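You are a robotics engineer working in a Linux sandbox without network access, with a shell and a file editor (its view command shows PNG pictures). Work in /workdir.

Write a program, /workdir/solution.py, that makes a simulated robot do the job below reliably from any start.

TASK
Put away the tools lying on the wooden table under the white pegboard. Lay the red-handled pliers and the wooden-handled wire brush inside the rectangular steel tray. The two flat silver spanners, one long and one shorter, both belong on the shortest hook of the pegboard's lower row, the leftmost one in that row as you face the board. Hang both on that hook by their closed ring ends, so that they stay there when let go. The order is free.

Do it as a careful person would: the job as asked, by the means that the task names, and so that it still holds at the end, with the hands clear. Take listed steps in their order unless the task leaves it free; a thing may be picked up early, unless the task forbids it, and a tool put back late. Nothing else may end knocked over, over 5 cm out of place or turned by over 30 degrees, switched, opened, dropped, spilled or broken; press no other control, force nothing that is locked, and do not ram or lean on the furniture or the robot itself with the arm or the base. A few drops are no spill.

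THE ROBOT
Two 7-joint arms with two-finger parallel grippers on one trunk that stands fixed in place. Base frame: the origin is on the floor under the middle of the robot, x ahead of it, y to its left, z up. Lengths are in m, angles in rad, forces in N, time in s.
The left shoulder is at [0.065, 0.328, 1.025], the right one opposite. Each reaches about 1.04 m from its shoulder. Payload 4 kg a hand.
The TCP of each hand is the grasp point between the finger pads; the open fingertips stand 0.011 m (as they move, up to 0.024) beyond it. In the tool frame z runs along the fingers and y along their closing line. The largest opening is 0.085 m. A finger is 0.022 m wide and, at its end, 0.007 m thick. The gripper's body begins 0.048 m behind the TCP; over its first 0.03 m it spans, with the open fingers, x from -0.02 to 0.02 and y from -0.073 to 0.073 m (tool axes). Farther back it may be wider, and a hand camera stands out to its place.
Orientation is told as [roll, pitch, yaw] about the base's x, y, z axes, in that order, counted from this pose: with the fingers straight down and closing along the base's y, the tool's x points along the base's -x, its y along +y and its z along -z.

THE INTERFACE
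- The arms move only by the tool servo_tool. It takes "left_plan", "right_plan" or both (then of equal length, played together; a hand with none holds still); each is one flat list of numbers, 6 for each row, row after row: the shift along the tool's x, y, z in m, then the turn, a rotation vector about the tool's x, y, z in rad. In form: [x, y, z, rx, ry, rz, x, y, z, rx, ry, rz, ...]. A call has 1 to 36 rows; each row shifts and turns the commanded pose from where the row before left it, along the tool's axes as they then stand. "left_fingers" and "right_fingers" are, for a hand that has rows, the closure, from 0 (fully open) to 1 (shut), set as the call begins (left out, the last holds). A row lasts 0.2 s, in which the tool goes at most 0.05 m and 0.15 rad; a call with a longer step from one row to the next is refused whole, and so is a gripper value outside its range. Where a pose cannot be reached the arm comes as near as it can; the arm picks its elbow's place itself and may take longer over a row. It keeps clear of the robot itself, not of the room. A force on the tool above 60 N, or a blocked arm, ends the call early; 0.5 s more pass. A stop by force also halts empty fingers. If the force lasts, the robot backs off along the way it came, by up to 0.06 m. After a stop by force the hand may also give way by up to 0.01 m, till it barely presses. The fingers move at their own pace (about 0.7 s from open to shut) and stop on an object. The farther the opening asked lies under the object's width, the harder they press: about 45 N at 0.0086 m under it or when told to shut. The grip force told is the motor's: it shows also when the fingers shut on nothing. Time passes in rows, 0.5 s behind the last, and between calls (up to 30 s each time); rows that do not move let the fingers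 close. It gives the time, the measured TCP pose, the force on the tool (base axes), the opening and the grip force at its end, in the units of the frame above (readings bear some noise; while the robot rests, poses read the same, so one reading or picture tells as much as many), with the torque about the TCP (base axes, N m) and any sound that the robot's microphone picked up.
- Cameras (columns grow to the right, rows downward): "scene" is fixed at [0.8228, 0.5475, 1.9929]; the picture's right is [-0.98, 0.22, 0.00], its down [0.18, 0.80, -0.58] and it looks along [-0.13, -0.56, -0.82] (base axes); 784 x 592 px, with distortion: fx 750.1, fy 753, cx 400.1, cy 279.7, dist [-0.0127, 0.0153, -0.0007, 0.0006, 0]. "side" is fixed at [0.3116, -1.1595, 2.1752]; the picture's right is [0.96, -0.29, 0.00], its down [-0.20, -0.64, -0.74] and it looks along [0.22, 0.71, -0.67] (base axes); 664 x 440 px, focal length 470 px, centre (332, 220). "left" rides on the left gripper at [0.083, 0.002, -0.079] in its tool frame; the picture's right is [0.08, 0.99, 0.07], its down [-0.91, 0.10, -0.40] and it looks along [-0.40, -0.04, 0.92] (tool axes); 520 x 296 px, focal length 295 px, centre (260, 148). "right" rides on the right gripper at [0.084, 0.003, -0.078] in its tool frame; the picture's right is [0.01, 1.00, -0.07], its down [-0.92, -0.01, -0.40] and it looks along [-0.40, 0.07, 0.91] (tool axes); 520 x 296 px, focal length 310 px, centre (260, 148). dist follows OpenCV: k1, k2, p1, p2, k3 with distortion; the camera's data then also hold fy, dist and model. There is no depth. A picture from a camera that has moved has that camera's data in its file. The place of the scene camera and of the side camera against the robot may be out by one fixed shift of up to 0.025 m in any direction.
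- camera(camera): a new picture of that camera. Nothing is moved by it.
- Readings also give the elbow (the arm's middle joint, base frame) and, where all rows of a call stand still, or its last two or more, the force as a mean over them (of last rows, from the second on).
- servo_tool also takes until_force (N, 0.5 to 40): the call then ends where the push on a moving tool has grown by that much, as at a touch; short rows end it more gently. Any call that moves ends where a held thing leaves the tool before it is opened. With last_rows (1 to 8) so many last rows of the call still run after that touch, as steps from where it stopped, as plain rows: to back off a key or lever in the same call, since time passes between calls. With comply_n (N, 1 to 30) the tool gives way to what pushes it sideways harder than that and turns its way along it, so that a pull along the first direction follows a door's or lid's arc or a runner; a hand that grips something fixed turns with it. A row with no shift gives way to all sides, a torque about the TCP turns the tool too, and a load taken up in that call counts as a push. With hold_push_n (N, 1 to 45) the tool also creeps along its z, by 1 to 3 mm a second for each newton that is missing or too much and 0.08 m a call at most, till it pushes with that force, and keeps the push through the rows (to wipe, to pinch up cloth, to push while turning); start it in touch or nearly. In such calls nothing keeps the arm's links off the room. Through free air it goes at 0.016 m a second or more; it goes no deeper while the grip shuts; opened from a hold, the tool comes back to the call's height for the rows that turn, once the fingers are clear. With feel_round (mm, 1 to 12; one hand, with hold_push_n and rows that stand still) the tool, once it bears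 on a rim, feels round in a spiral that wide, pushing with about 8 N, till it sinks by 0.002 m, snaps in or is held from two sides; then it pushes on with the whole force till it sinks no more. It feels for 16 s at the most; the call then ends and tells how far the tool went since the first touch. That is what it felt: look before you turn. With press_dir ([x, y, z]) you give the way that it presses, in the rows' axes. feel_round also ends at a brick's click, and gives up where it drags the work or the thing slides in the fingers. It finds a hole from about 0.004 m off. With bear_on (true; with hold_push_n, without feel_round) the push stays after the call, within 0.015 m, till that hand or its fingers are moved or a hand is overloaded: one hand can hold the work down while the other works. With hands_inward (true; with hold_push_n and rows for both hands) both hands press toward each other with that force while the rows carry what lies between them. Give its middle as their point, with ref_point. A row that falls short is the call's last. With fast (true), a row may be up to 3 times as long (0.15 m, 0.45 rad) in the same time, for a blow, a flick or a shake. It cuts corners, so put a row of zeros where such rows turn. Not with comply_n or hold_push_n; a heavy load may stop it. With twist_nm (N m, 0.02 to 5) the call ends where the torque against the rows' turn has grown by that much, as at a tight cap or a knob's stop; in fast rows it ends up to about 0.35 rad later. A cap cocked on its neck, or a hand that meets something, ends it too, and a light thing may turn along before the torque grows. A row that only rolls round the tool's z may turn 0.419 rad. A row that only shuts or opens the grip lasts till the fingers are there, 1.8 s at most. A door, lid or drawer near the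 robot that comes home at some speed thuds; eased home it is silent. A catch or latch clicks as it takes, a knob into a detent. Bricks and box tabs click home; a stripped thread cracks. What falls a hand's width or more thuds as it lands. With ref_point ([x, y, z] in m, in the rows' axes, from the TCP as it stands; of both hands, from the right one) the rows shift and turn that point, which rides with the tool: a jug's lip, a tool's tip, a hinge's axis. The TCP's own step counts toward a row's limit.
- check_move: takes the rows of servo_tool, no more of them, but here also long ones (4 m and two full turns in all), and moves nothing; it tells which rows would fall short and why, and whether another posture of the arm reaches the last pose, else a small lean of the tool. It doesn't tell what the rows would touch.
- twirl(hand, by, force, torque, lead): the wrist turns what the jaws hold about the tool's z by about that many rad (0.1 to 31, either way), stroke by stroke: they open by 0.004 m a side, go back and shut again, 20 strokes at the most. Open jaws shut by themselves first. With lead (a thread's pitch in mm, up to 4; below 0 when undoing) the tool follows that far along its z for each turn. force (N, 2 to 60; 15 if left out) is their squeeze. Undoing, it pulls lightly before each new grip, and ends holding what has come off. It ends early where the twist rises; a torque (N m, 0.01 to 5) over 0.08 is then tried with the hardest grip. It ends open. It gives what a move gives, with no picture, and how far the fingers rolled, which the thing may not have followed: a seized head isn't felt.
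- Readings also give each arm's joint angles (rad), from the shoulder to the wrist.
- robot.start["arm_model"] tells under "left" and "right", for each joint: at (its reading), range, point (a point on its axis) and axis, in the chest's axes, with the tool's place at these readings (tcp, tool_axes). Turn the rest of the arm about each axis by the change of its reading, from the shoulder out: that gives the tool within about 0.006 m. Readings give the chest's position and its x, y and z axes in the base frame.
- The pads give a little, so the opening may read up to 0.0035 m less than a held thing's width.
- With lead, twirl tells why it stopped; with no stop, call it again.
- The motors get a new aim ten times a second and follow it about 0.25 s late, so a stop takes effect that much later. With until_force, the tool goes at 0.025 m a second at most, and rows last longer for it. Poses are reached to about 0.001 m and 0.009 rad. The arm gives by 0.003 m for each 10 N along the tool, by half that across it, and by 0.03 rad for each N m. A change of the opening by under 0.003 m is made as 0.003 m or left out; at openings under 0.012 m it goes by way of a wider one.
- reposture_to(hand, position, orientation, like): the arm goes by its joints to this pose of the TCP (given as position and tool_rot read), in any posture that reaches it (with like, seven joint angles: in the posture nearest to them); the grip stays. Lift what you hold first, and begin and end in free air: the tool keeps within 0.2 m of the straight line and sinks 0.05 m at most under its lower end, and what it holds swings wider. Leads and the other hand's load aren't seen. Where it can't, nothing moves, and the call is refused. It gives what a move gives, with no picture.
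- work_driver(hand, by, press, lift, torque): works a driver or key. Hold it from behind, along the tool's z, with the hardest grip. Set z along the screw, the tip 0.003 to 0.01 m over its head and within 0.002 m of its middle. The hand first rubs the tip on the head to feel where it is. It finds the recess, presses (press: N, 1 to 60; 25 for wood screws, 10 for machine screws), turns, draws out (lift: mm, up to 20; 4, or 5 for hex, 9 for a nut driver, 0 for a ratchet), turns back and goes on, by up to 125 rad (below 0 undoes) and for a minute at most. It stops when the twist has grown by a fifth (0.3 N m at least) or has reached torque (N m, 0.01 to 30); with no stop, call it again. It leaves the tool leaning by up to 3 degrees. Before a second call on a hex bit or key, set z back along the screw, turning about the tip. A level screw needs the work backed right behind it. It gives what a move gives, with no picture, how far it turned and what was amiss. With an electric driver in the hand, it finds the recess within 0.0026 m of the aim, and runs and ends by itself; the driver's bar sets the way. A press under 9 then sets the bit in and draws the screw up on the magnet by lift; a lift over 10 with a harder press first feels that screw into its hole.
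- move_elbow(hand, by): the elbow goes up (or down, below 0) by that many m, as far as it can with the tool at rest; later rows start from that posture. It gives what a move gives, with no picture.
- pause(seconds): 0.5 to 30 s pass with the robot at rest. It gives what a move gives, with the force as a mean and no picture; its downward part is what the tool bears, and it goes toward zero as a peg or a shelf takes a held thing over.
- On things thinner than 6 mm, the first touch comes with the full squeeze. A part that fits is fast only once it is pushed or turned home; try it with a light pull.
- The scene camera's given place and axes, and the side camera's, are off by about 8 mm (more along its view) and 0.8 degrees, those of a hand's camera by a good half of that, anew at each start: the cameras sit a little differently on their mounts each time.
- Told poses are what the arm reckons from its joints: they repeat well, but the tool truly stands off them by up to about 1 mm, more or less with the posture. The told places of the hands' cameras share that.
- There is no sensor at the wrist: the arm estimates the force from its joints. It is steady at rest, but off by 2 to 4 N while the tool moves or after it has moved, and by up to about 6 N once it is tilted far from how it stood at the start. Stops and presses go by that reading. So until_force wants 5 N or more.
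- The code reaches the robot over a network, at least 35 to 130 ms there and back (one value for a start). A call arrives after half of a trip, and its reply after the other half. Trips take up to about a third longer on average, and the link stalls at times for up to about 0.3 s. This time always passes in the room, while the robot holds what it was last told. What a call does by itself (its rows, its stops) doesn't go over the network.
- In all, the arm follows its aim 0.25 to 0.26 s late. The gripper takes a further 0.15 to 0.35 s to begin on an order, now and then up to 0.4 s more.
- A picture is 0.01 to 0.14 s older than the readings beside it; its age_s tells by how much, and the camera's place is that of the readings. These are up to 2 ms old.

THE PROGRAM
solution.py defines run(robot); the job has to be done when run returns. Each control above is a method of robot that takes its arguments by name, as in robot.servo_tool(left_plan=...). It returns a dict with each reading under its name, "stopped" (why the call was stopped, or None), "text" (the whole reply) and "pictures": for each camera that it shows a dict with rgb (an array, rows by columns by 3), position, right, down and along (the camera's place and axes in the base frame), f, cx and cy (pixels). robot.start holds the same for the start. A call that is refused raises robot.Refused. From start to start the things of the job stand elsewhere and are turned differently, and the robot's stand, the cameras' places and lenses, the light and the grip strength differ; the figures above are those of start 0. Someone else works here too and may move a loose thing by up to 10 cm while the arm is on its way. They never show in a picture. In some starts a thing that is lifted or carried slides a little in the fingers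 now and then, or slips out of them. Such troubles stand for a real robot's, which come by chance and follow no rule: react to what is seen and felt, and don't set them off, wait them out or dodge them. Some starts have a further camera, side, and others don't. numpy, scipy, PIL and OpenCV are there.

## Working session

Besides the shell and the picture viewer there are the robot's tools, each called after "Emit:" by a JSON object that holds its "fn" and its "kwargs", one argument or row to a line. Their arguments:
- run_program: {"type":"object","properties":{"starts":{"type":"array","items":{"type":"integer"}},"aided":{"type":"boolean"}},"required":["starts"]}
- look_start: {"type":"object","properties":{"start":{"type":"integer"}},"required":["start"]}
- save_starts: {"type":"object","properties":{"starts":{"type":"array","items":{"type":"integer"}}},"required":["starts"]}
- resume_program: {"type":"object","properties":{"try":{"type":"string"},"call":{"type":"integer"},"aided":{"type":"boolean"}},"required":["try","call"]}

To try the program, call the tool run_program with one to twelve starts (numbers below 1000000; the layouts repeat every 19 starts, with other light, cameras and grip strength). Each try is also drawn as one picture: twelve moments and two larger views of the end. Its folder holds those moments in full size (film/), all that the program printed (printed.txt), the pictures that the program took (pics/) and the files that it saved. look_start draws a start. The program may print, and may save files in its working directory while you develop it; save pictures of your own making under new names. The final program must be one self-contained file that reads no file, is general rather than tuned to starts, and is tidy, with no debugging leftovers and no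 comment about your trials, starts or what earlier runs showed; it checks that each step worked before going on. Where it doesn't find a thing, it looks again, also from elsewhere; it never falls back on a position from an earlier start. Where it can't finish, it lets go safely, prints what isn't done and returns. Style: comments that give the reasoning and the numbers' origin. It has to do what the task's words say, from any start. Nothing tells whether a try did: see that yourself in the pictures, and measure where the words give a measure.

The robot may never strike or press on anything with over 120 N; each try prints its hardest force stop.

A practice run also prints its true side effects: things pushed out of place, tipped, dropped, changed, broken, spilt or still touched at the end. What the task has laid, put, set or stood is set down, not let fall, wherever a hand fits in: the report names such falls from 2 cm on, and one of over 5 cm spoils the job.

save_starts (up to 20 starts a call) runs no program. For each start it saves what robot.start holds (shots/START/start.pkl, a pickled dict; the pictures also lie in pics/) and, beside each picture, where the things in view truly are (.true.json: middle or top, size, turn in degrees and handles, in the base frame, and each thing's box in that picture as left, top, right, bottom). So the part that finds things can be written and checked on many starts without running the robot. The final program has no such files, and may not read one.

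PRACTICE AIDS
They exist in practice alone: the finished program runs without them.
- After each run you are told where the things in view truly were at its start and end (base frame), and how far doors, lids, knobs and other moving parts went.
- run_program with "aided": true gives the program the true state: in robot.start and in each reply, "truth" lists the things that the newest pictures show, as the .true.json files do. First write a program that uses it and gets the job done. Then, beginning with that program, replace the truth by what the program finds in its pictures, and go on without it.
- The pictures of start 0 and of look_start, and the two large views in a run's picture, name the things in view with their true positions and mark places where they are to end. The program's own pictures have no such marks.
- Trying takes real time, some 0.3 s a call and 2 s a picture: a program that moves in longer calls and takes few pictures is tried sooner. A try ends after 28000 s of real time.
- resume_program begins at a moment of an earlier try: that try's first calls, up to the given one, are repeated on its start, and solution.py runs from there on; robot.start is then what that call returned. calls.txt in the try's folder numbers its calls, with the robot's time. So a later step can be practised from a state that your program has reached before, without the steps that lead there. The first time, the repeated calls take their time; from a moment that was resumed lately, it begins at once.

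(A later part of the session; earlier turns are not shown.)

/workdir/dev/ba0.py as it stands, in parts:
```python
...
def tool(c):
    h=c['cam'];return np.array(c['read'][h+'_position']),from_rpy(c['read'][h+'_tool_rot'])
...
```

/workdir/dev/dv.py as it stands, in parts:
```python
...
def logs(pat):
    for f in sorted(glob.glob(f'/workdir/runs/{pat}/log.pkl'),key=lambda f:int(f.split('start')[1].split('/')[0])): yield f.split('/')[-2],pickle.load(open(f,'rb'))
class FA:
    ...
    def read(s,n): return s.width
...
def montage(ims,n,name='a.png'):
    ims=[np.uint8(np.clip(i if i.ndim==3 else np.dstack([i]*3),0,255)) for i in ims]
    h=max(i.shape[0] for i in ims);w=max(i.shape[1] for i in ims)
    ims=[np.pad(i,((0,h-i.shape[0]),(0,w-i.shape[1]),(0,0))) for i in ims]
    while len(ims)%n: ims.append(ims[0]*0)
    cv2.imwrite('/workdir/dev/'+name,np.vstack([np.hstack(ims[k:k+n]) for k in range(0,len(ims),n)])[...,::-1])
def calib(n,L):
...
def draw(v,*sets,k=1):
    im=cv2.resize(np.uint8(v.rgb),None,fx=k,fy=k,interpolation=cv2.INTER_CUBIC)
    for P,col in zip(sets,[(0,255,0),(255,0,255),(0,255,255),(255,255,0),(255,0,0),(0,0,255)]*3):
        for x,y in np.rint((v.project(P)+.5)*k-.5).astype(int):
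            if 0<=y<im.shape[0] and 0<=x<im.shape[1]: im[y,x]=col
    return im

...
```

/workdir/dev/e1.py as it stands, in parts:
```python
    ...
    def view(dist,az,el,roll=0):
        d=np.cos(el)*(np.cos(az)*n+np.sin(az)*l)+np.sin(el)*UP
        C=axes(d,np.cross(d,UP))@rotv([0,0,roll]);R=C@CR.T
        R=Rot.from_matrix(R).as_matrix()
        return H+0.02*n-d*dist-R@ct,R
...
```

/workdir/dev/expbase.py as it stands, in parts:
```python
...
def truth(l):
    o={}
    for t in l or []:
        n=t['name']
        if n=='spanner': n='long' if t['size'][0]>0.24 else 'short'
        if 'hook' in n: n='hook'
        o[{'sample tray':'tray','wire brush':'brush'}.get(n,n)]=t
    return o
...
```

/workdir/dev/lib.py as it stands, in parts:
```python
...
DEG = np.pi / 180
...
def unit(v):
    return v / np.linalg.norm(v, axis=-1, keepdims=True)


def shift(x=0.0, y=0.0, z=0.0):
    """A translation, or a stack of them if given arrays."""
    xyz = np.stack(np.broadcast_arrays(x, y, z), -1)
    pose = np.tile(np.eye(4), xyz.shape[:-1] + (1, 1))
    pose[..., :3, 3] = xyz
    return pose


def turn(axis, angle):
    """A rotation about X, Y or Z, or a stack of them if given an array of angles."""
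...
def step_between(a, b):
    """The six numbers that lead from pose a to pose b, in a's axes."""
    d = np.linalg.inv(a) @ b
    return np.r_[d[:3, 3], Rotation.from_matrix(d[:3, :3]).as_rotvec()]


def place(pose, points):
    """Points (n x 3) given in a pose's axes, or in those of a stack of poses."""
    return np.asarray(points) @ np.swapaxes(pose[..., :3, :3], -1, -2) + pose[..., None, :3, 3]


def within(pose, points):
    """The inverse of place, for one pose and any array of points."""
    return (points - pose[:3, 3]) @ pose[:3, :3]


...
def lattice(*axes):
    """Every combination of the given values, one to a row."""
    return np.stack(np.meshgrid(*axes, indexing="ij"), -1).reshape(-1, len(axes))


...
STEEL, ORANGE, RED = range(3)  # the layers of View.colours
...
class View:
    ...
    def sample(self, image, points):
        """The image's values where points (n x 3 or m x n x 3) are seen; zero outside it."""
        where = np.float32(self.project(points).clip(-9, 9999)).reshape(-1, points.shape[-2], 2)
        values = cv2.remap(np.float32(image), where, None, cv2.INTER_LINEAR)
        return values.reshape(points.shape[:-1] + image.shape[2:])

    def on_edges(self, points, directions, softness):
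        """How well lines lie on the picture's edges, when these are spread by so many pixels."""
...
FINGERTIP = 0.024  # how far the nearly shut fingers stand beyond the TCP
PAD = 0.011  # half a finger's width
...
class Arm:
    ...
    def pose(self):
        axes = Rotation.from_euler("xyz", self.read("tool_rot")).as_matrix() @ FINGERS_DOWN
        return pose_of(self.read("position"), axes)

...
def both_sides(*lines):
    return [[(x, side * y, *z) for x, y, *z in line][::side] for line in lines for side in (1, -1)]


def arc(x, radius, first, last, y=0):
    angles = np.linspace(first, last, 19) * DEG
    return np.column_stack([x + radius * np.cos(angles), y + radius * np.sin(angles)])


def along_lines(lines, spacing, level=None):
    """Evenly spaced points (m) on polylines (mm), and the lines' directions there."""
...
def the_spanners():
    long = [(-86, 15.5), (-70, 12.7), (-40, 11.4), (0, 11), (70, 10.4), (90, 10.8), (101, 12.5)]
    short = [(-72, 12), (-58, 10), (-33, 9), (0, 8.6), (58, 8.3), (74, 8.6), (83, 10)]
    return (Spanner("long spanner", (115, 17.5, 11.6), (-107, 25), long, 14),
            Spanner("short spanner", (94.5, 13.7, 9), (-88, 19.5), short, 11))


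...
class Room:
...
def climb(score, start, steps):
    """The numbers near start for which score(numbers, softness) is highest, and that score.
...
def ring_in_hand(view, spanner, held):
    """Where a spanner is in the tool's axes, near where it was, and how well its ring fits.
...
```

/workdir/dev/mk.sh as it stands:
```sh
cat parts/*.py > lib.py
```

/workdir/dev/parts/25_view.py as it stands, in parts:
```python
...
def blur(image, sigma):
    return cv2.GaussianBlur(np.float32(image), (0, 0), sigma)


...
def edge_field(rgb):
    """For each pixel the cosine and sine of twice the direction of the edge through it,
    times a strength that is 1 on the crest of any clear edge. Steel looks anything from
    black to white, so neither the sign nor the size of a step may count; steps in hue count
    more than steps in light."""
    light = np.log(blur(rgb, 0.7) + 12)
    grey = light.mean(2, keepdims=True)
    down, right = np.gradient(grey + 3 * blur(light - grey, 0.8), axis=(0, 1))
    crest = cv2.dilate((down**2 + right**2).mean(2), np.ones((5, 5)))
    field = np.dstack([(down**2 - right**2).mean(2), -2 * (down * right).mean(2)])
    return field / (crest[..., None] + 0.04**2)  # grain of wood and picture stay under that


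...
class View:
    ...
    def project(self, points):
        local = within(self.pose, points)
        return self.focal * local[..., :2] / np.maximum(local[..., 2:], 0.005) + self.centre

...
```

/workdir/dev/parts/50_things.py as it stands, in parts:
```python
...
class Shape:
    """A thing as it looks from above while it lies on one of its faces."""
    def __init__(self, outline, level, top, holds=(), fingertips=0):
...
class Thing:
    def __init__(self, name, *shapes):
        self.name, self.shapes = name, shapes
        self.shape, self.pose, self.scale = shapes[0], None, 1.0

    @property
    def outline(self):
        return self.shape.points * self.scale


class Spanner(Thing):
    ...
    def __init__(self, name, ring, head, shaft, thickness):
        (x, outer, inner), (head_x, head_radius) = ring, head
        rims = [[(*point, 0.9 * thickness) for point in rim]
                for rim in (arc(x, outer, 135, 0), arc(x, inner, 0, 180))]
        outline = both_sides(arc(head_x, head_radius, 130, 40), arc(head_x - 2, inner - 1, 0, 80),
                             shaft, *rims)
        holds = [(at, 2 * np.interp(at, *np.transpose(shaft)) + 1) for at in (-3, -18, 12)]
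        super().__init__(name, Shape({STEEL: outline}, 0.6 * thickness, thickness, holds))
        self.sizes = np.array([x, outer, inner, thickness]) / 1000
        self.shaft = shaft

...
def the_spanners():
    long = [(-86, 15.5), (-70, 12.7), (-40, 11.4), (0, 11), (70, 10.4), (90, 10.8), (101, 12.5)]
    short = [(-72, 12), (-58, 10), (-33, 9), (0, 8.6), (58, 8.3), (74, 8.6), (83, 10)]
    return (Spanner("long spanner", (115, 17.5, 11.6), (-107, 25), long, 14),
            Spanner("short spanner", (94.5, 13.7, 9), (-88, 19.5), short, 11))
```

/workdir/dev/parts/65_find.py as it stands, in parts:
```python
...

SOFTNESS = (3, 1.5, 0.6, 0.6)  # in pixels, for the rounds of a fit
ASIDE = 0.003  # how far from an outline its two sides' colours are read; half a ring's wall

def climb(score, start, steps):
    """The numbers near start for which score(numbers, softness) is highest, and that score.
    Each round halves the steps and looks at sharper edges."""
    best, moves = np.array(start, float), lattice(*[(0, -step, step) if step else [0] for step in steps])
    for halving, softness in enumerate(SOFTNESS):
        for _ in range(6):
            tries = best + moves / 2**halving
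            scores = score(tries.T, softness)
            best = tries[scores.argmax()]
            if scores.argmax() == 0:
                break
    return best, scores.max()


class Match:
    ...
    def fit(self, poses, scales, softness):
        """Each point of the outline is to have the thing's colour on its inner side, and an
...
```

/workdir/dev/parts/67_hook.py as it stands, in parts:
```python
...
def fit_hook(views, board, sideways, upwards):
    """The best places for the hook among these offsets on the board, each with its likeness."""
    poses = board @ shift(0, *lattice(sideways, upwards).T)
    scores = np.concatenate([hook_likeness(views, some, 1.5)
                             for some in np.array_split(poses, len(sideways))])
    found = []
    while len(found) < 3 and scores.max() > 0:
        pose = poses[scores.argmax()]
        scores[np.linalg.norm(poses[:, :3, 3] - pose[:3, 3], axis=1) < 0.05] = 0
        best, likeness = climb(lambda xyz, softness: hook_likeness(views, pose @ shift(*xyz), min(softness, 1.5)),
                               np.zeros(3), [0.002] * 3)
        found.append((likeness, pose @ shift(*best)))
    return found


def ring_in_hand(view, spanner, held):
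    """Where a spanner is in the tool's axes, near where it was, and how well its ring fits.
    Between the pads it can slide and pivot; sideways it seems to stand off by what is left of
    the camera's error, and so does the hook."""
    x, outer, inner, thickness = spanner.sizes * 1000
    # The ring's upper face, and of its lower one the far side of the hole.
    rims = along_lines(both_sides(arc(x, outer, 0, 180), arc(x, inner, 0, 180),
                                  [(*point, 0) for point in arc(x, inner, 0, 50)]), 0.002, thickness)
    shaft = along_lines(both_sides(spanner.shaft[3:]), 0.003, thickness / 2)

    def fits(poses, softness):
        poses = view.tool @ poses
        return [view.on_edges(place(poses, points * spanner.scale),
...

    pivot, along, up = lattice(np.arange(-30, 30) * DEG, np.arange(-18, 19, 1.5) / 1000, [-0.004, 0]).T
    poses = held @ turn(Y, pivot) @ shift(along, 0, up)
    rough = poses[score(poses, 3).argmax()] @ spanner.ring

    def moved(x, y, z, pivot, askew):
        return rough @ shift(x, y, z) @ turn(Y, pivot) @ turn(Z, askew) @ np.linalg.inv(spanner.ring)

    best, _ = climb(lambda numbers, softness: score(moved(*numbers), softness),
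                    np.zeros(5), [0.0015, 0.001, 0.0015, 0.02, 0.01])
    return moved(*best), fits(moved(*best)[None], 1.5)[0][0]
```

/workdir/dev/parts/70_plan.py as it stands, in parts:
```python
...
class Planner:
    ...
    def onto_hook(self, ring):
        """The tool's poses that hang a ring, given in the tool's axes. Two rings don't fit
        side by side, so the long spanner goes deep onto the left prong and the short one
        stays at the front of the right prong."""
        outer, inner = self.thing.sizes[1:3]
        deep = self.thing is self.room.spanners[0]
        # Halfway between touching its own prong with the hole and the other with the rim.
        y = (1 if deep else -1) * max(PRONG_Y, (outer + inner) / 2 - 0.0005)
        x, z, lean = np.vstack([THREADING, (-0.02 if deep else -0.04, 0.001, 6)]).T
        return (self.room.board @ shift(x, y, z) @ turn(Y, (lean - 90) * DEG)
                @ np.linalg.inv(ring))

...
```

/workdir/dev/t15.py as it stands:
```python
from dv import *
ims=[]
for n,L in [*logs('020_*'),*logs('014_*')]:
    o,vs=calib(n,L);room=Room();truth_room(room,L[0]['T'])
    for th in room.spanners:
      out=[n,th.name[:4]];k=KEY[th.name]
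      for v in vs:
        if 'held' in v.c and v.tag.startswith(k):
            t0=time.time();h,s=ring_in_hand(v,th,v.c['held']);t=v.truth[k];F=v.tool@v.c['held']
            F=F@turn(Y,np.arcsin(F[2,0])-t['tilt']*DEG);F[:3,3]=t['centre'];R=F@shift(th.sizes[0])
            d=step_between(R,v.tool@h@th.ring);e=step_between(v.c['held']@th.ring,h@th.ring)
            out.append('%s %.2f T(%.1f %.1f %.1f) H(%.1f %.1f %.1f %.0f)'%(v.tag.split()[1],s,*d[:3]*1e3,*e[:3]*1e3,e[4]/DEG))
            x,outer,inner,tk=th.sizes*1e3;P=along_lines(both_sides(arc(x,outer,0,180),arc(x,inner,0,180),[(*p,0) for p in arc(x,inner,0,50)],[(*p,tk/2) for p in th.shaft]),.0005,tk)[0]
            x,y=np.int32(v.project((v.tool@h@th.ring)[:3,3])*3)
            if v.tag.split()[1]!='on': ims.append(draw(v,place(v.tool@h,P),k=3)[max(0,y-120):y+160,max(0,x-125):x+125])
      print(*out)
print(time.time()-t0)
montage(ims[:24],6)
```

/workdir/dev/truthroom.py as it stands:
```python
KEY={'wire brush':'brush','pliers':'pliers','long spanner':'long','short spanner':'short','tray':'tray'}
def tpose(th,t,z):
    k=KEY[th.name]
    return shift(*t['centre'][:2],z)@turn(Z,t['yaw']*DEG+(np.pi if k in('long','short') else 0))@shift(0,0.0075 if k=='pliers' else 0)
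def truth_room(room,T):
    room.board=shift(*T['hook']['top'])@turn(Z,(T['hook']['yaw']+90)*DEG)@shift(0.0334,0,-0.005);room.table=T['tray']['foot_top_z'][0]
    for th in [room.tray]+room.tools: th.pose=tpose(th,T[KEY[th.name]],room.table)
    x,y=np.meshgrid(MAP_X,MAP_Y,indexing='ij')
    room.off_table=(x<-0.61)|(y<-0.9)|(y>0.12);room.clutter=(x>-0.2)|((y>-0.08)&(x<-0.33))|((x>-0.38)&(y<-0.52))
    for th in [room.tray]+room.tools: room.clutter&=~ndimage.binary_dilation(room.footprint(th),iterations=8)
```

View /workdir/dev/a.png

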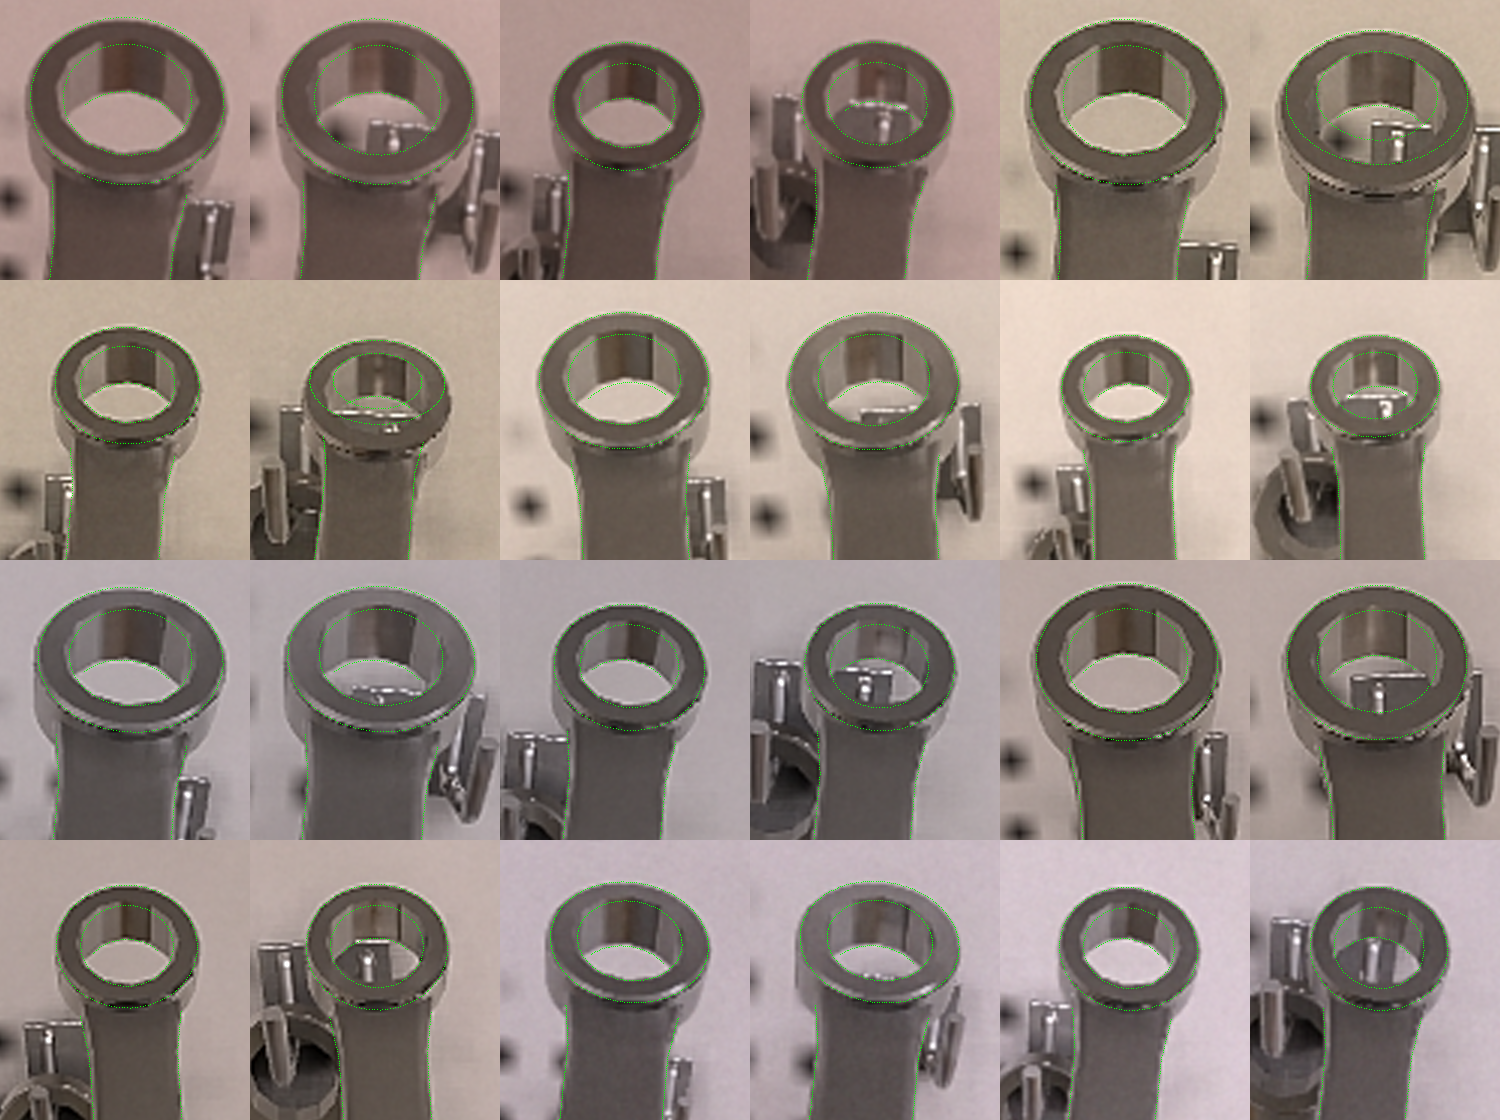

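```bash
cd /workdir/dev; python - <<'E'
s=open('parts/25_view.py').read()
a=s.index('    light = np.log(blur(rgb, 0.7)');b=s.index('    crest = ')
s=s[:a]+'''    slopes = np.gradient(blur(rgb, 0.6), axis=(0, 1)) / (blur(rgb, 6) + 12)
    greys = slopes.mean(3, keepdims=True)
    down, right = (grey + 3 * blur(slope - grey, 0.8) for slope, grey in zip(slopes, greys))
'''+s[b:]
open('parts/25_view.py','w').write(s)
E
sh mk.sh
cat > t16.py <<'E'
from dv import *
ims=[]
for n,L in [*logs('020_*4[278]'),*logs('020_*53')]:
    o,vs=calib(n,L);room=Room();truth_room(room,L[0]['T'])
    for th in room.spanners:
      k=KEY[th.name]
      for v in vs:
        if 'held' in v.c and v.tag.startswith(k) and v.tag.split()[1] in(('pre','on') if n[-1] in '2' else ('pre',) if n[-1]=='8' else ()):
            h=v.c['held'];print(n,v.tag,within(v.tool@h@th.ring,v.pose[:3,3])*1e3)
            x,outer,inner,tk=th.sizes*1e3;P=along_lines(both_sides(arc(x,outer,0,180),arc(x,inner,0,180),[(*p,0) for p in arc(x,inner,0,50)],[(*p,0) for p in arc(x,outer,90,130)],[(*p,tk/2) for p in th.shaft]),.0003,tk)[0]
            x,y=np.int32(v.project((v.tool@h@th.ring)[:3,3])*6)
            ims.append(draw(v,place(v.tool@h,P),k=6)[max(0,y-220):y+330,max(0,x-250):x+250])
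montage(ims,3)
E
python t16.py; python t15.py | cut -c1-130 | head -20; python t16.py >/dev/null
```

```text
020_start42 long pre [-125.7    -2.69  127.05]
020_start42 long on [-126.27   -2.95  127.36]
020_start42 short pre [-113.49   -4.25  127.74]
020_start42 short on [-113.45   -4.03  127.72]
020_start48 long pre [-133.88    3.1   124.79]
020_start48 short pre [-97.01   1.3  127.57]
020_start40 long pre 0.43 T(-0.3 -1.2 -5.1) H(-0.2 0.5 -4.7 -6) entry 0.37 T(0.5 0.2 -5.3) H(1.5 0.8 -4.6 -6) on 0.30 T(-0.0 0.2 -
020_start40 shor pre 0.40 T(-1.7 -1.2 -3.0) H(-2.4 -1.3 -2.0 -3) entry 0.34 T(-2.1 -1.6 -3.8) H(-3.4 -1.6 -3.0 -3) on 0.30 T(1.3 -
020_start41 long pre 0.34 T(1.0 -2.8 -5.0) H(1.3 -2.9 3.7 -11) entry 0.24 T(7.9 -2.9 -9.0) H(8.8 -3.4 0.4 -1) on 0.11 T(-27.5 0.7 
020_start41 shor pre 0.36 T(-0.5 -2.5 -3.9) H(-0.8 -1.2 -2.8 -3) entry 0.27 T(2.2 -2.2 -5.4) H(2.0 -1.6 -4.3 -0) on 0.27 T(1.8 -0.
020_start42 long pre 0.41 T(-1.7 0.4 0.2) H(-1.7 1.0 -0.1 -3) entry 0.36 T(-1.6 1.0 -0.5) H(-2.0 1.4 0.5 -2) on 0.29 T(1.9 1.0 -4.
020_start42 shor pre 0.37 T(2.3 -0.0 -3.7) H(1.7 -0.4 -3.1 -5) entry 0.30 T(1.1 0.5 -3.0) H(1.1 -0.2 -2.3 -2) on 0.15 T(16.8 -0.1 
020_start43 long pre 0.39 T(-1.3 -1.4 -0.4) H(-1.3 -1.5 -0.5 -4) entry 0.33 T(-2.3 -0.7 -0.5) H(-1.9 -1.8 0.4 -3) on 0.28 T(3.1 -0
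020_start43 shor pre 0.35 T(0.7 -0.9 -1.4) H(0.3 -1.4 -1.1 -4) entry 0.29 T(-0.1 -0.7 -2.2) H(0.7 -1.0 -0.6 -6) on 0.26 T(2.6 -1.2
020_start47 long pre 0.36 T(0.8 -1.4 -1.2) H(0.7 -0.5 -2.3 -5) entry 0.31 T(2.3 -0.9 -5.1) H(2.2 -0.6 -4.0 -5) on 0.27 T(1.4 -0.2 
020_start47 shor pre 0.34 T(-0.1 -1.4 -2.7) H(0.9 -1.5 -2.2 -4) entry 0.26 T(-0.8 -1.3 -1.6) H(-0.1 -2.0 -0.8 -6) on 0.25 T(4.6 -1
020_start48 long pre 0.40 T(-1.0 -1.4 -1.8) H(-0.2 0.2 0.1 -4) entry 0.37 T(-1.1 -1.4 -1.3) H(0.1 0.0 0.9 -4) on 0.29 T(3.5 -0.6 -
020_start48 shor pre 0.38 T(-0.6 -1.8 -2.1) H(1.6 -1.6 -0.6 -6) entry 0.28 T(0.6 -1.9 -3.1) H(2.6 -1.1 -1.1 -8) on 0.24 T(3.0 -1.8
020_start51 long pre 0.42 T(0.8 -0.4 -1.1) H(0.1 1.0 -3.0 -5) entry 0.35 T(1.2 0.2 -2.0) H(1.7 1.5 -4.4 -5) on 0.28 T(2.0 0.0 -1.0
020_start51 shor pre 0.39 T(0.1 0.1 -2.3) H(-0.0 1.5 -2.0 -4) entry 0.31 T(-1.2 -0.3 0.3) H(-1.0 1.0 -0.9 -3) on 0.28 T(5.8 -0.3 -
020_start53 long pre 0.47 T(-3.5 0.7 -0.3) H(-3.2 1.0 0.1 -2) entry 0.43 T(-2.0 0.8 0.3) H(-1.8 0.8 0.6 -3) on 0.34 T(1.5 1.3 -1.4
020_start53 shor pre 0.45 T(-0.0 0.0 -3.4) H(0.0 1.2 -1.9 -5) entry 0.38 T(-1.1 0.2 -1.9) H(-0.6 1.0 -1.4 -3) on 0.29 T(2.9 0.5 -5
014_start1 long pre 0.40 T(0.5 -0.8 -2.4) H(0.1 -1.0 -1.9 -5) entry 0.35 T(2.0 -1.0 -3.5) H(1.9 -1.2 -3.9 -6) on 0.27 T(1.5 -0.7 -
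014_start1 shor pre 0.40 T(0.1 0.8 -2.8) H(-2.2 0.9 -0.1 -9) entry 0.28 T(1.1 0.7 -3.7) H(-1.2 1.0 -0.7 -10) on 0.26 T(3.0 0.5 -5.
014_start11 long pre 0.29 T(-1.0 1.1 2.8) H(-8.7 0.2 18.9 -21) entry 0.21 T(-0.2 1.8 0.2) H(-5.9 0.6 17.7 -20) on 0.27 T(2.8 0.8 0
014_start11 shor pre 0.36 T(3.3 -1.8 -2.4) H(-2.2 -1.0 -2.3 -8) entry 0.28 T(3.3 -1.3 -3.8) H(-1.5 -0.8 -4.3 -8) on 0.29 T(6.4 -2.
```

View /workdir/dev/a.png

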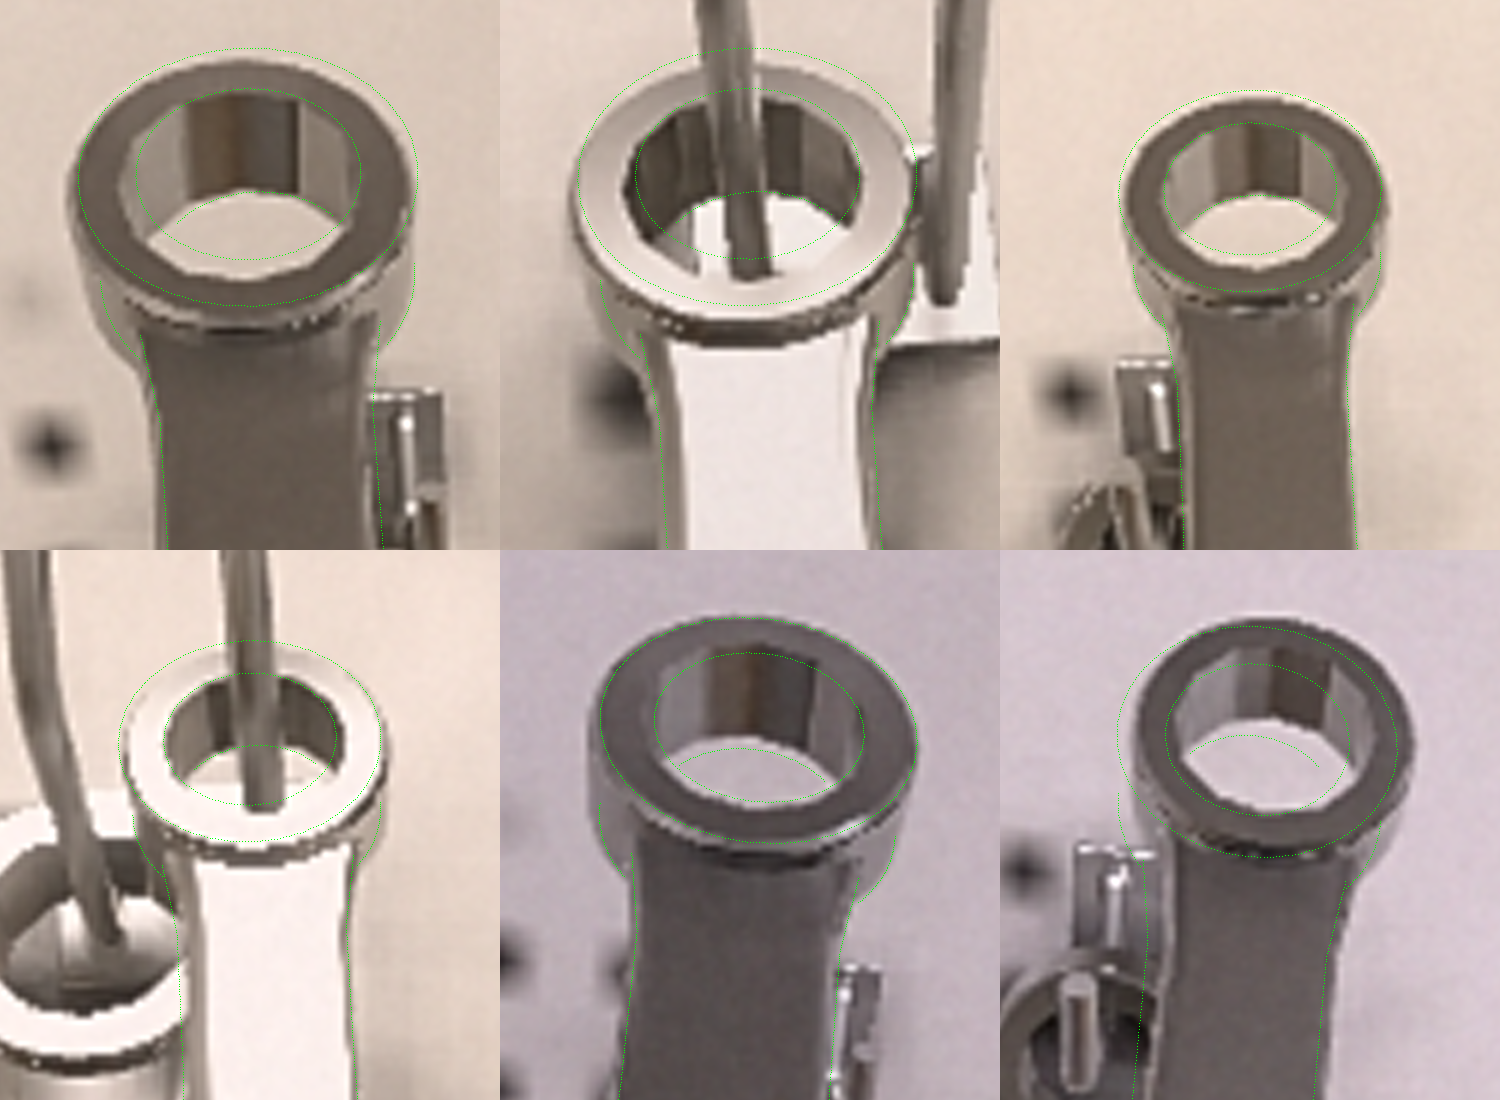

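```bash
cd /workdir/dev; cat > t17.py <<'E'
from dv import *
D={'long':[],'short':[]}
for n,L in logs('020_*'):
    if n.endswith('41'): continue
    o,vs=calib(n,L)
    for v in vs:
        if v.tag.endswith(' pre'): D[v.tag.split()[0]].append(v)
for th in the_spanners():
    vs=D[KEY[th.name]];x,outer,inner,tk=th.sizes*1e3
    def lines(p):
        far,near,side,hole,half,sh,tilt=p
        A=lambda r,a,b,z:[(*q,z) for q in arc(0,r,a,b)]
        P,d=along_lines(both_sides(A(far,0,75,half),A(near,105,180,half),[(0,side,half-1.5),(0,side,1-half)],A(side,90,125,1-half),A(hole,0,180,half),A(hole,0,45,-half)),.0007)
        P2,d2=along_lines(both_sides([(a-x,b+sh,0) for a,b in th.shaft[3:]]),.003)
        return np.vstack([place(turn(Y,tilt*.05),P),P2]),np.vstack([place(turn(Y,tilt*.05),d),d2])
    p=np.array([outer,outer-.5,outer,inner,tk/2-.5,0,0]);off=np.zeros((len(vs),2))
    for it in range(4):
        P,d=lines(p);R=[]
        for i,v in enumerate(vs):
            B=v.tool@v.c['held']@th.ring
            f=lambda a,b:B@shift(a*.7,b,a*.7)
            off[i],s=climb(lambda q,so:v.on_edges(place(f(*q),P),d@B[:3,:3].T,so).mean(1),off[i],[.001,.001]);R.append(f(*off[i]))
        def cost(p):
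            P,d=lines(p);return -np.mean([v.on_edges(place(B,P),d@B[:3,:3].T,0.6).mean() for v,B in zip(vs,R)])
        r=minimize(cost,p,method='Nelder-Mead',options=dict(initial_simplex=np.vstack([p,p+.3*np.eye(7)]),maxfev=400));p=r.x;print(th.name,p,r.fun)
    print(off.T*1e3)
E
python t17.py
```

```text
long spanner [17.12 16.87 18.   12.35  6.68 -0.25 -0.49] -0.4707020306359363
long spanner [17.18 17.06 18.12 12.48  6.74 -0.26 -0.28] -0.49827426898600624
long spanner [17.23 17.06 18.1  12.49  6.76 -0.27 -0.26] -0.4993104406339662
long spanner [17.23 17.06 18.11 12.49  6.77 -0.27 -0.26] -0.4994607987511105
[[-3.   -0.88 -0.88 -0.75  0.38 -1.75 -1.5 ]
 [ 0.75  1.13 -1.25 -0.5   0.62  1.    1.25]]
short spanner [13.38 13.28 13.91  9.68  5.45 -0.71 -0.21] -0.47148652398832713
short spanner [13.39 13.37 14.    9.73  5.47 -0.84 -0.15] -0.4905561089341702
short spanner [13.39 13.37 14.    9.73  5.47 -0.84 -0.15] -0.4907243878720053
short spanner [13.39 13.37 14.    9.73  5.47 -0.84 -0.15] -0.4907313759144111
[[-2.88 -0.62 -0.38 -0.5   1.13 -1.13 -1.13]
 [-1.25 -0.38 -1.5  -1.5  -1.62  1.38  1.12]]
```

```bash
cd /workdir/dev; python - <<'E'
s=open('parts/50_things.py').read()
a=s.index('        rims = [[');b=s.index('    @property\n    def ring')
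s=s[:a]+'''
        def rim(radius, first, last, z):
            return [(*point, z) for point in arc(x, radius, first, last)]

        hole = rim(inner, 0, 180, thickness)
        outline = both_sides(arc(head_x, head_radius, 130, 40), arc(head_x - 2, inner - 2, 0, 80),
                             shaft, rim(outer - 0.5, 135, 0, thickness - 1), hole)
        holds = [(at, 2 * np.interp(at, *np.transpose(shaft)) + 1) for at in (-3, -18, 12)]
        super().__init__(name, Shape({STEEL: outline}, 0.6 * thickness, thickness, holds))
        self.sizes = np.array([x, outer, inner, thickness]) / 1000
        # The ring as the hand that holds it sees it: the upper face within its rounded rim,
        # the flanks, and the far side of the hole's lower edge.
        flank = [(x, outer, thickness - 1.5), *rim(outer, 90, 125, 1)]
        self.ring_lines = along_lines(both_sides(rim(0.95 * outer, 0, 180, thickness), hole, flank,
                                                 rim(inner, 0, 45, 0)), 0.002)

'''+s[b:]
s=s.replace("(115, 17.5, 11.6), (-107, 25), long, 14)","(114.5, 18.1, 12.5), (-107, 25), long, 13.6)").replace("(94.5, 13.7, 9)","(94.5, 14, 9.7)")
open('parts/50_things.py','w').write(s)
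s=open('parts/67_hook.py').read()
a=s.index('    x, outer, inner, thickness')
s=s[:a]+'''    points, directions = spanner.ring_lines

    def moved(pivot, along, aside):
        return held @ turn(Y, pivot) @ shift(along, aside)

    def score(numbers, softness):
        poses = view.tool @ moved(*numbers)
        return view.on_edges(place(poses, points * spanner.scale),
                             directions @ np.swapaxes(poses[:, :3, :3], 1, 2), softness).mean(1)

    tries = lattice(np.arange(-30, 30, 0.7) * DEG, np.arange(-20, 21, 1.2) / 1000, [-0.0016, 0, 0.0016])
    starts = tries[np.argsort(-score(tries.T, 1.5))[:3]]
    best, likeness = max((climb(score, start, [0.01, 0.001, 0.0008], SHARP) for start in starts),
                         key=lambda fit: fit[1])
    return moved(*best), likeness


'''
s=s.replace('''min(softness, 1.5)),
                               np.zeros(3), [0.002] * 3)''','''softness),
                               np.zeros(3), [0.002] * 3, SHARP)''')
open('parts/67_hook.py','w').write(s)
s=open('parts/65_find.py').read()
s=s.replace("SOFTNESS = (3, 1.5, 0.6, 0.6)  # in pixels, for the rounds of a fit","SOFT, SHARP = (3, 1.5, 0.6, 0.6), (1.5, 0.6, 0.6, 0.6)  # pixels of blur in the rounds of a fit").replace("def climb(score, start, steps):","def climb(score, start, steps, rounds=SOFT):").replace("enumerate(SOFTNESS)","enumerate(rounds)")
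open('parts/65_find.py','w').write(s)
s=open('parts/70_plan.py').read().replace("(outer + inner) / 2 - 0.0005","(outer + inner) / 2 - 0.0007");open('parts/70_plan.py','w').write(s)
s=open('t15.py').read()
import re
a=s.index("            x,outer,inner,tk");b=s.index("            x,y=np")
s=s[:a]+"            P=th.ring_lines[0]\n"+s[b:]
s=s.replace(" H(%.1f %.1f %.1f %.0f)'"," %.0f'").replace("*e[:3]*1e3,","")
open('t15.py','w').write(s)
E
sh mk.sh; python t15.py
```

```text
020_start40 long pre 0.55 T(-2.7 -1.1 -1.3) 0 entry 0.49 T(-2.6 -0.0 -0.9) 0 on 0.40 T(-2.3 0.2 -0.7) 0
020_start40 shor pre 0.52 T(-2.7 -1.3 -1.2) 0 entry 0.41 T(-3.1 -1.7 -2.1) 1 on 0.38 T(-2.8 -0.9 -1.4) 0
020_start41 long pre 0.29 T(6.1 -3.0 -8.0) -1 entry 0.25 T(7.7 -2.9 -8.2) -1 on 0.15 T(-19.8 4.2 -54.4) 24
020_start41 shor pre 0.47 T(-2.3 -2.7 -1.6) 0 entry 0.35 T(-2.1 -2.4 -0.9) -0 on 0.36 T(-2.6 -1.0 -0.0) -0
020_start42 long pre 0.53 T(-0.7 0.3 0.4) -0 entry 0.42 T(-0.7 1.0 -0.3) -0 on 0.41 T(-0.8 0.9 -1.3) -0
020_start42 shor pre 0.50 T(-0.9 -0.1 0.2) -0 entry 0.38 T(-1.1 0.5 -0.4) -0 on 0.33 T(-1.1 0.1 -1.3) -0
020_start43 long pre 0.50 T(-1.3 -1.2 0.7) -0 entry 0.40 T(-1.5 -0.7 -0.2) -0 on 0.43 T(-1.8 -0.7 0.5) -1
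020_start43 shor pre 0.49 T(-0.9 -1.0 0.7) -1 entry 0.41 T(-1.4 -0.6 -0.0) -1 on 0.38 T(-1.6 -0.9 -0.2) -0
020_start47 long pre 0.49 T(-0.7 -1.3 1.5) -0 entry 0.40 T(-0.7 -0.7 -0.8) -0 on 0.37 T(-0.9 -0.1 -0.1) 0
020_start47 shor pre 0.47 T(-2.2 -1.3 0.2) -0 entry 0.37 T(-1.8 -1.3 0.4) -1 on 0.37 T(-1.0 -1.0 0.2) -0
020_start48 long pre 0.49 T(-1.2 -1.2 -0.6) -1 entry 0.43 T(-3.1 -1.2 1.1) -2 on 0.40 T(-1.2 -0.8 1.3) -1
020_start48 shor pre 0.52 T(-1.6 -1.8 -0.3) -1 entry 0.39 T(-0.8 -2.0 -0.6) -1 on 0.33 T(-1.0 -1.8 -0.3) -1
020_start51 long pre 0.54 T(-1.1 -0.4 1.7) -0 entry 0.45 T(-1.7 0.0 1.9) 0 on 0.39 T(-0.4 -0.2 1.7) -0
020_start51 shor pre 0.51 T(-1.9 -0.0 0.4) -0 entry 0.38 T(-2.1 -0.4 1.9) -0 on 0.37 T(0.1 -0.4 -1.0) -0
020_start53 long pre 0.59 T(-2.0 0.8 -0.4) -0 entry 0.49 T(-0.6 1.0 0.1) -0 on 0.43 T(-0.3 1.1 0.5) -0
020_start53 shor pre 0.57 T(-2.0 -0.1 -0.9) -0 entry 0.44 T(-1.7 0.1 -0.8) 0 on 0.35 T(-1.1 0.5 -1.3) 0
014_start1 long pre 0.54 T(-1.4 -0.9 0.7) -1 entry 0.44 T(-1.3 -0.8 1.3) -1 on 0.37 T(-1.0 -0.7 0.4) -0
014_start1 shor pre 0.50 T(-2.0 0.7 0.7) -2 entry 0.38 T(-1.8 0.7 0.7) -2 on 0.32 T(-2.1 0.7 1.5) -2
014_start11 long pre 0.33 T(-1.3 0.9 4.0) -11 entry 0.24 T(-1.8 1.8 3.1) -11 on 0.26 T(1.0 1.0 1.8) -11
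014_start11 shor pre 0.49 T(-0.7 -1.5 2.5) -2 entry 0.40 T(-1.8 -0.8 2.3) -1 on 0.35 T(0.6 -1.6 2.9) -2
0.15825653076171875
```

```bash
cd /workdir/dev; cat > t16.py <<'E'
from dv import *
ims=[]
for n,L in [*logs('020_*41'),*logs('014_*11')]:
    o,vs=calib(n,L);room=Room();truth_room(room,L[0]['T']);th=room.spanners[0]
    for i,v in enumerate(vs):
        if v.tag=='long pre':
            h,s=ring_in_hand(v,th,v.c['held']);u=vs[i-1];h2,s2=ring_in_hand(u,th,v.c['held']);print(s,s2,step_between(v.c['held'],h2)*1e3,within(v.tool@v.c['held'],np.array(v.truth['long']['centre']))*1e3,v.truth['long']['tilt'],v.opening,u.opening)
            ims+=[draw(u,place(u.tool@h2,th.ring_lines[0]),k=3)[:,550:1000],draw(v,place(v.tool@h,th.ring_lines[0]),k=3)[:,550:1000]]
montage(ims,4)
E
python t16.py
```

```text
0.2927843267350891 0.47551910357675387 [ 0.2  -3.1   0.   -0.   -2.97 -0.  ] [ 0.62 -0.03  1.62] 47 0.0224 0.0224
0.3314634810853291 0.4768303539369928 [ 0.32 -2.1  -0.    0.    5.5   0.  ] [-3.59 -0.82 -4.54] 54 0.0223 0.0229
```

View /workdir/dev/a.png

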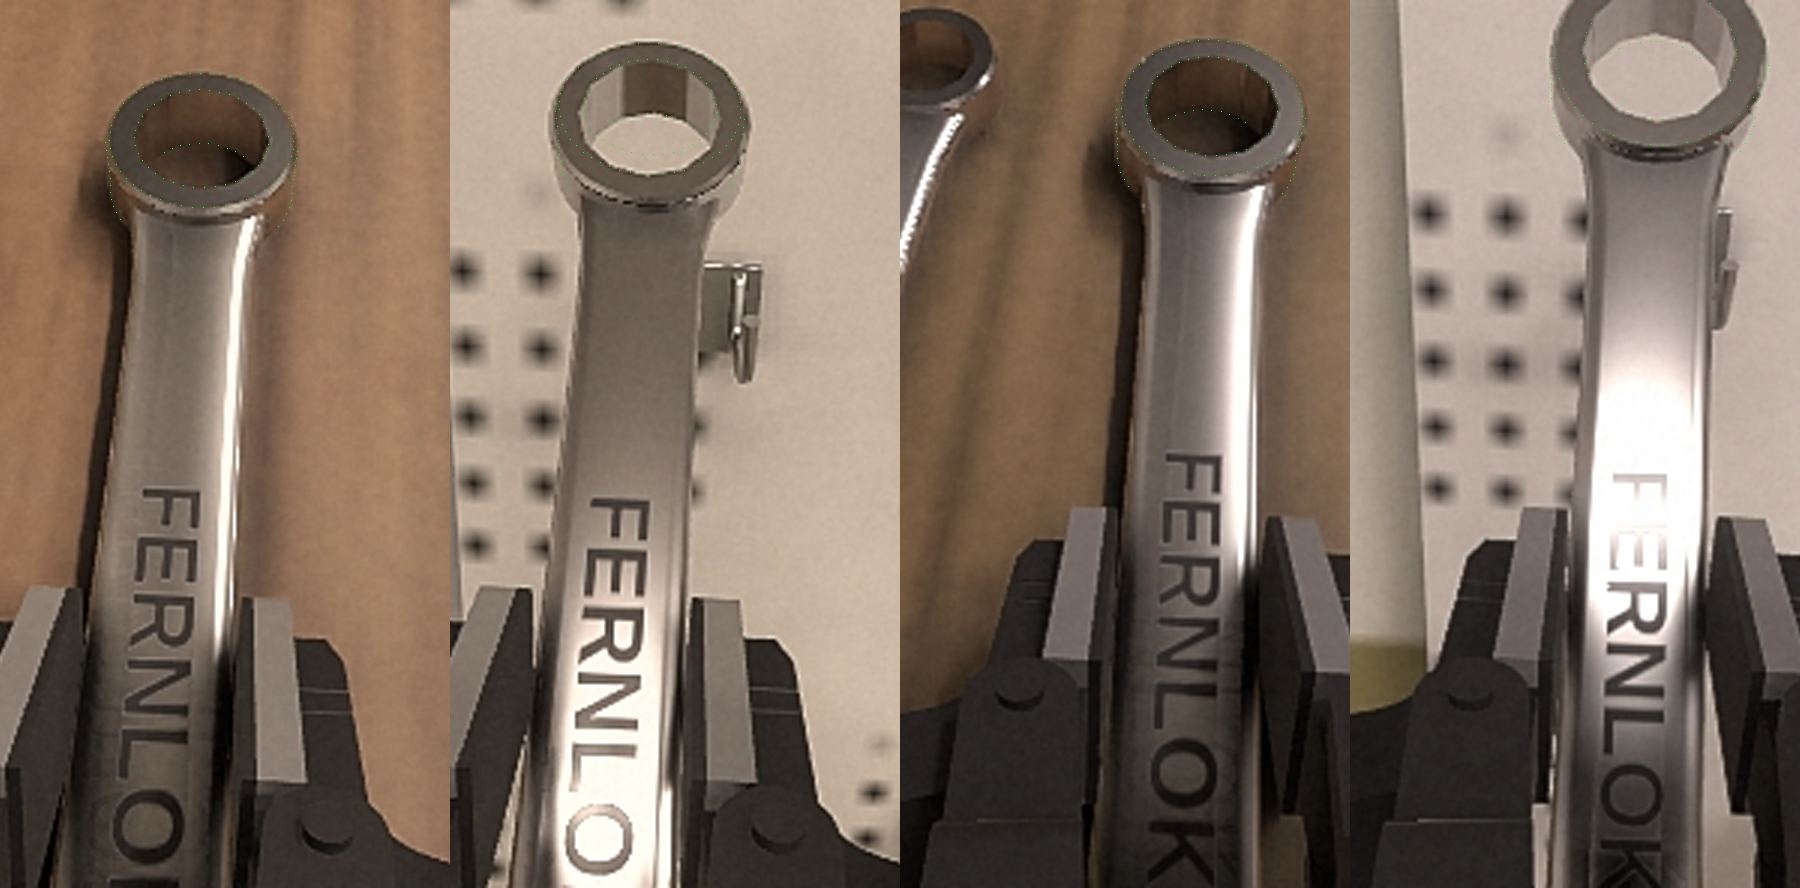

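```bash
cd /workdir/dev; python - <<'E'
s=open('parts/67_hook.py').read()
a=s.index('    points, directions = spanner.ring_lines')
s=s[:a]+'''    ring = held @ spanner.ring
    points, directions = spanner.ring_lines
    points = within(spanner.ring, points * spanner.scale)
    sight = -within(view.tool @ ring, view.pose[:3, 3])
    lever = -within(ring, [-PAD, 0, FINGERTIP])[0]

    def moved(farther, across, aside, tilt):
        # Only its size tells its distance, so that is searched apart from its place in the picture.
        way = sight + np.multiply.outer(across, unit(np.cross(sight, Y))) + np.multiply.outer(aside, Y)
        x, y, z = way.T * (1 + farther) - np.reshape(sight, (3,) + (1,) * np.ndim(farther))
        return ring @ shift(x, y, z) @ turn(Y, tilt - np.arctan2(z, x + lever))

    def score(numbers, softness):
        poses = view.tool @ moved(*numbers)
        placed = place(poses, points)
        fit = view.on_edges(placed, directions @ np.swapaxes(poses[:, :3, :3], 1, 2), softness)
        return fit.mean(1) / view.sample(view.clear, placed).mean(1).clip(0.7) - 20 * numbers[3] ** 2

    tries = lattice(np.arange(-0.2, 0.21, 0.025), np.arange(-36, 37) / 1000,
                    np.arange(-4.8, 5, 1.2) / 1000, [0])
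    best, likeness = climb(score, tries[score(tries.T, 1.5).argmax()], [0.012, 5e-4, 5e-4, 0.02], SHARP)
    return moved(*best) @ np.linalg.inv(spanner.ring), likeness


'''
open('parts/67_hook.py','w').write(s)
E
sh mk.sh; python t15.py
```

```text
020_start40 long pre 0.56 T(-2.1 -1.2 -1.8) -0 entry 0.50 T(-2.3 0.0 -1.3) -0 on 0.41 T(-2.1 0.1 -0.9) -0
020_start40 shor pre 0.53 T(-2.2 -1.2 -1.8) -0 entry 0.41 T(-2.7 -1.6 -2.5) 1 on 0.39 T(-2.4 -1.0 -1.9) 0
020_start41 long pre 0.47 T(-2.4 -3.3 -0.2) -6 entry 0.41 T(-1.4 -3.2 0.1) -6 on 0.35 T(-2.2 -3.5 1.0) -9
020_start41 shor pre 0.47 T(-2.0 -2.6 -1.8) -0 entry 0.35 T(-2.0 -2.5 -1.1) 0 on 0.36 T(-1.9 -1.0 -0.7) -1
020_start42 long pre 0.53 T(-0.4 0.4 0.1) -0 entry 0.42 T(-0.6 1.0 -0.3) -0 on 0.41 T(-0.5 0.9 -1.5) -1
020_start42 shor pre 0.50 T(-0.7 -0.1 -0.0) -0 entry 0.38 T(-1.0 0.4 -0.5) -0 on 0.33 T(-0.7 -0.0 -1.7) -0
020_start43 long pre 0.50 T(-1.1 -1.2 0.5) -0 entry 0.40 T(-1.8 -0.7 0.0) -0 on 0.43 T(-1.7 -0.7 0.4) -1
020_start43 shor pre 0.49 T(-1.0 -0.9 0.8) -1 entry 0.41 T(-1.4 -0.7 -0.0) -1 on 0.38 T(-1.5 -1.0 -0.3) -0
020_start47 long pre 0.49 T(-0.7 -1.4 1.5) -0 entry 0.40 T(-0.9 -0.7 -0.5) -0 on 0.37 T(-0.7 -0.1 -0.1) -1
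020_start47 shor pre 0.47 T(-1.9 -1.3 -0.1) -0 entry 0.37 T(-1.8 -1.3 0.2) -1 on 0.38 T(-0.7 -1.0 -0.0) -0
020_start48 long pre 0.49 T(-1.3 -1.2 -0.4) -1 entry 0.43 T(-3.7 -1.2 1.6) -2 on 0.40 T(-0.6 -0.9 0.8) -1
020_start48 shor pre 0.52 T(-1.7 -1.7 -0.2) -1 entry 0.39 T(-0.9 -2.0 -0.5) -1 on 0.33 T(-0.9 -1.8 -0.5) -1
020_start51 long pre 0.54 T(-1.1 -0.4 1.8) -0 entry 0.45 T(-1.6 0.1 1.9) 0 on 0.39 T(-0.3 -0.2 1.6) -1
020_start51 shor pre 0.51 T(-1.7 0.0 0.1) -0 entry 0.38 T(-2.0 -0.4 1.9) -0 on 0.37 T(0.4 -0.5 -1.4) -0
020_start53 long pre 0.60 T(-1.8 0.9 -0.6) -0 entry 0.50 T(-0.8 1.0 0.3) -1 on 0.44 T(0.5 1.1 -0.3) -1
020_start53 shor pre 0.57 T(-1.8 -0.1 -1.1) -1 entry 0.44 T(-1.4 0.1 -1.0) 0 on 0.35 T(-1.0 0.5 -1.4) -0
014_start1 long pre 0.54 T(-1.1 -1.0 0.4) -1 entry 0.44 T(-1.2 -0.8 1.1) -1 on 0.37 T(-0.6 -0.8 -0.1) -1
014_start1 shor pre 0.51 T(-1.8 0.7 0.4) -2 entry 0.38 T(-1.7 0.7 0.6) -2 on 0.32 T(-1.8 0.7 1.2) -3
014_start11 long pre 0.49 T(-0.1 0.9 3.0) -13 entry 0.36 T(-0.7 1.8 2.0) -13 on 0.41 T(1.7 0.9 1.9) -15
014_start11 shor pre 0.50 T(0.2 -1.5 1.5) -2 entry 0.40 T(-1.6 -0.9 2.1) -1 on 0.35 T(1.1 -1.6 2.3) -2
0.21579217910766602
```

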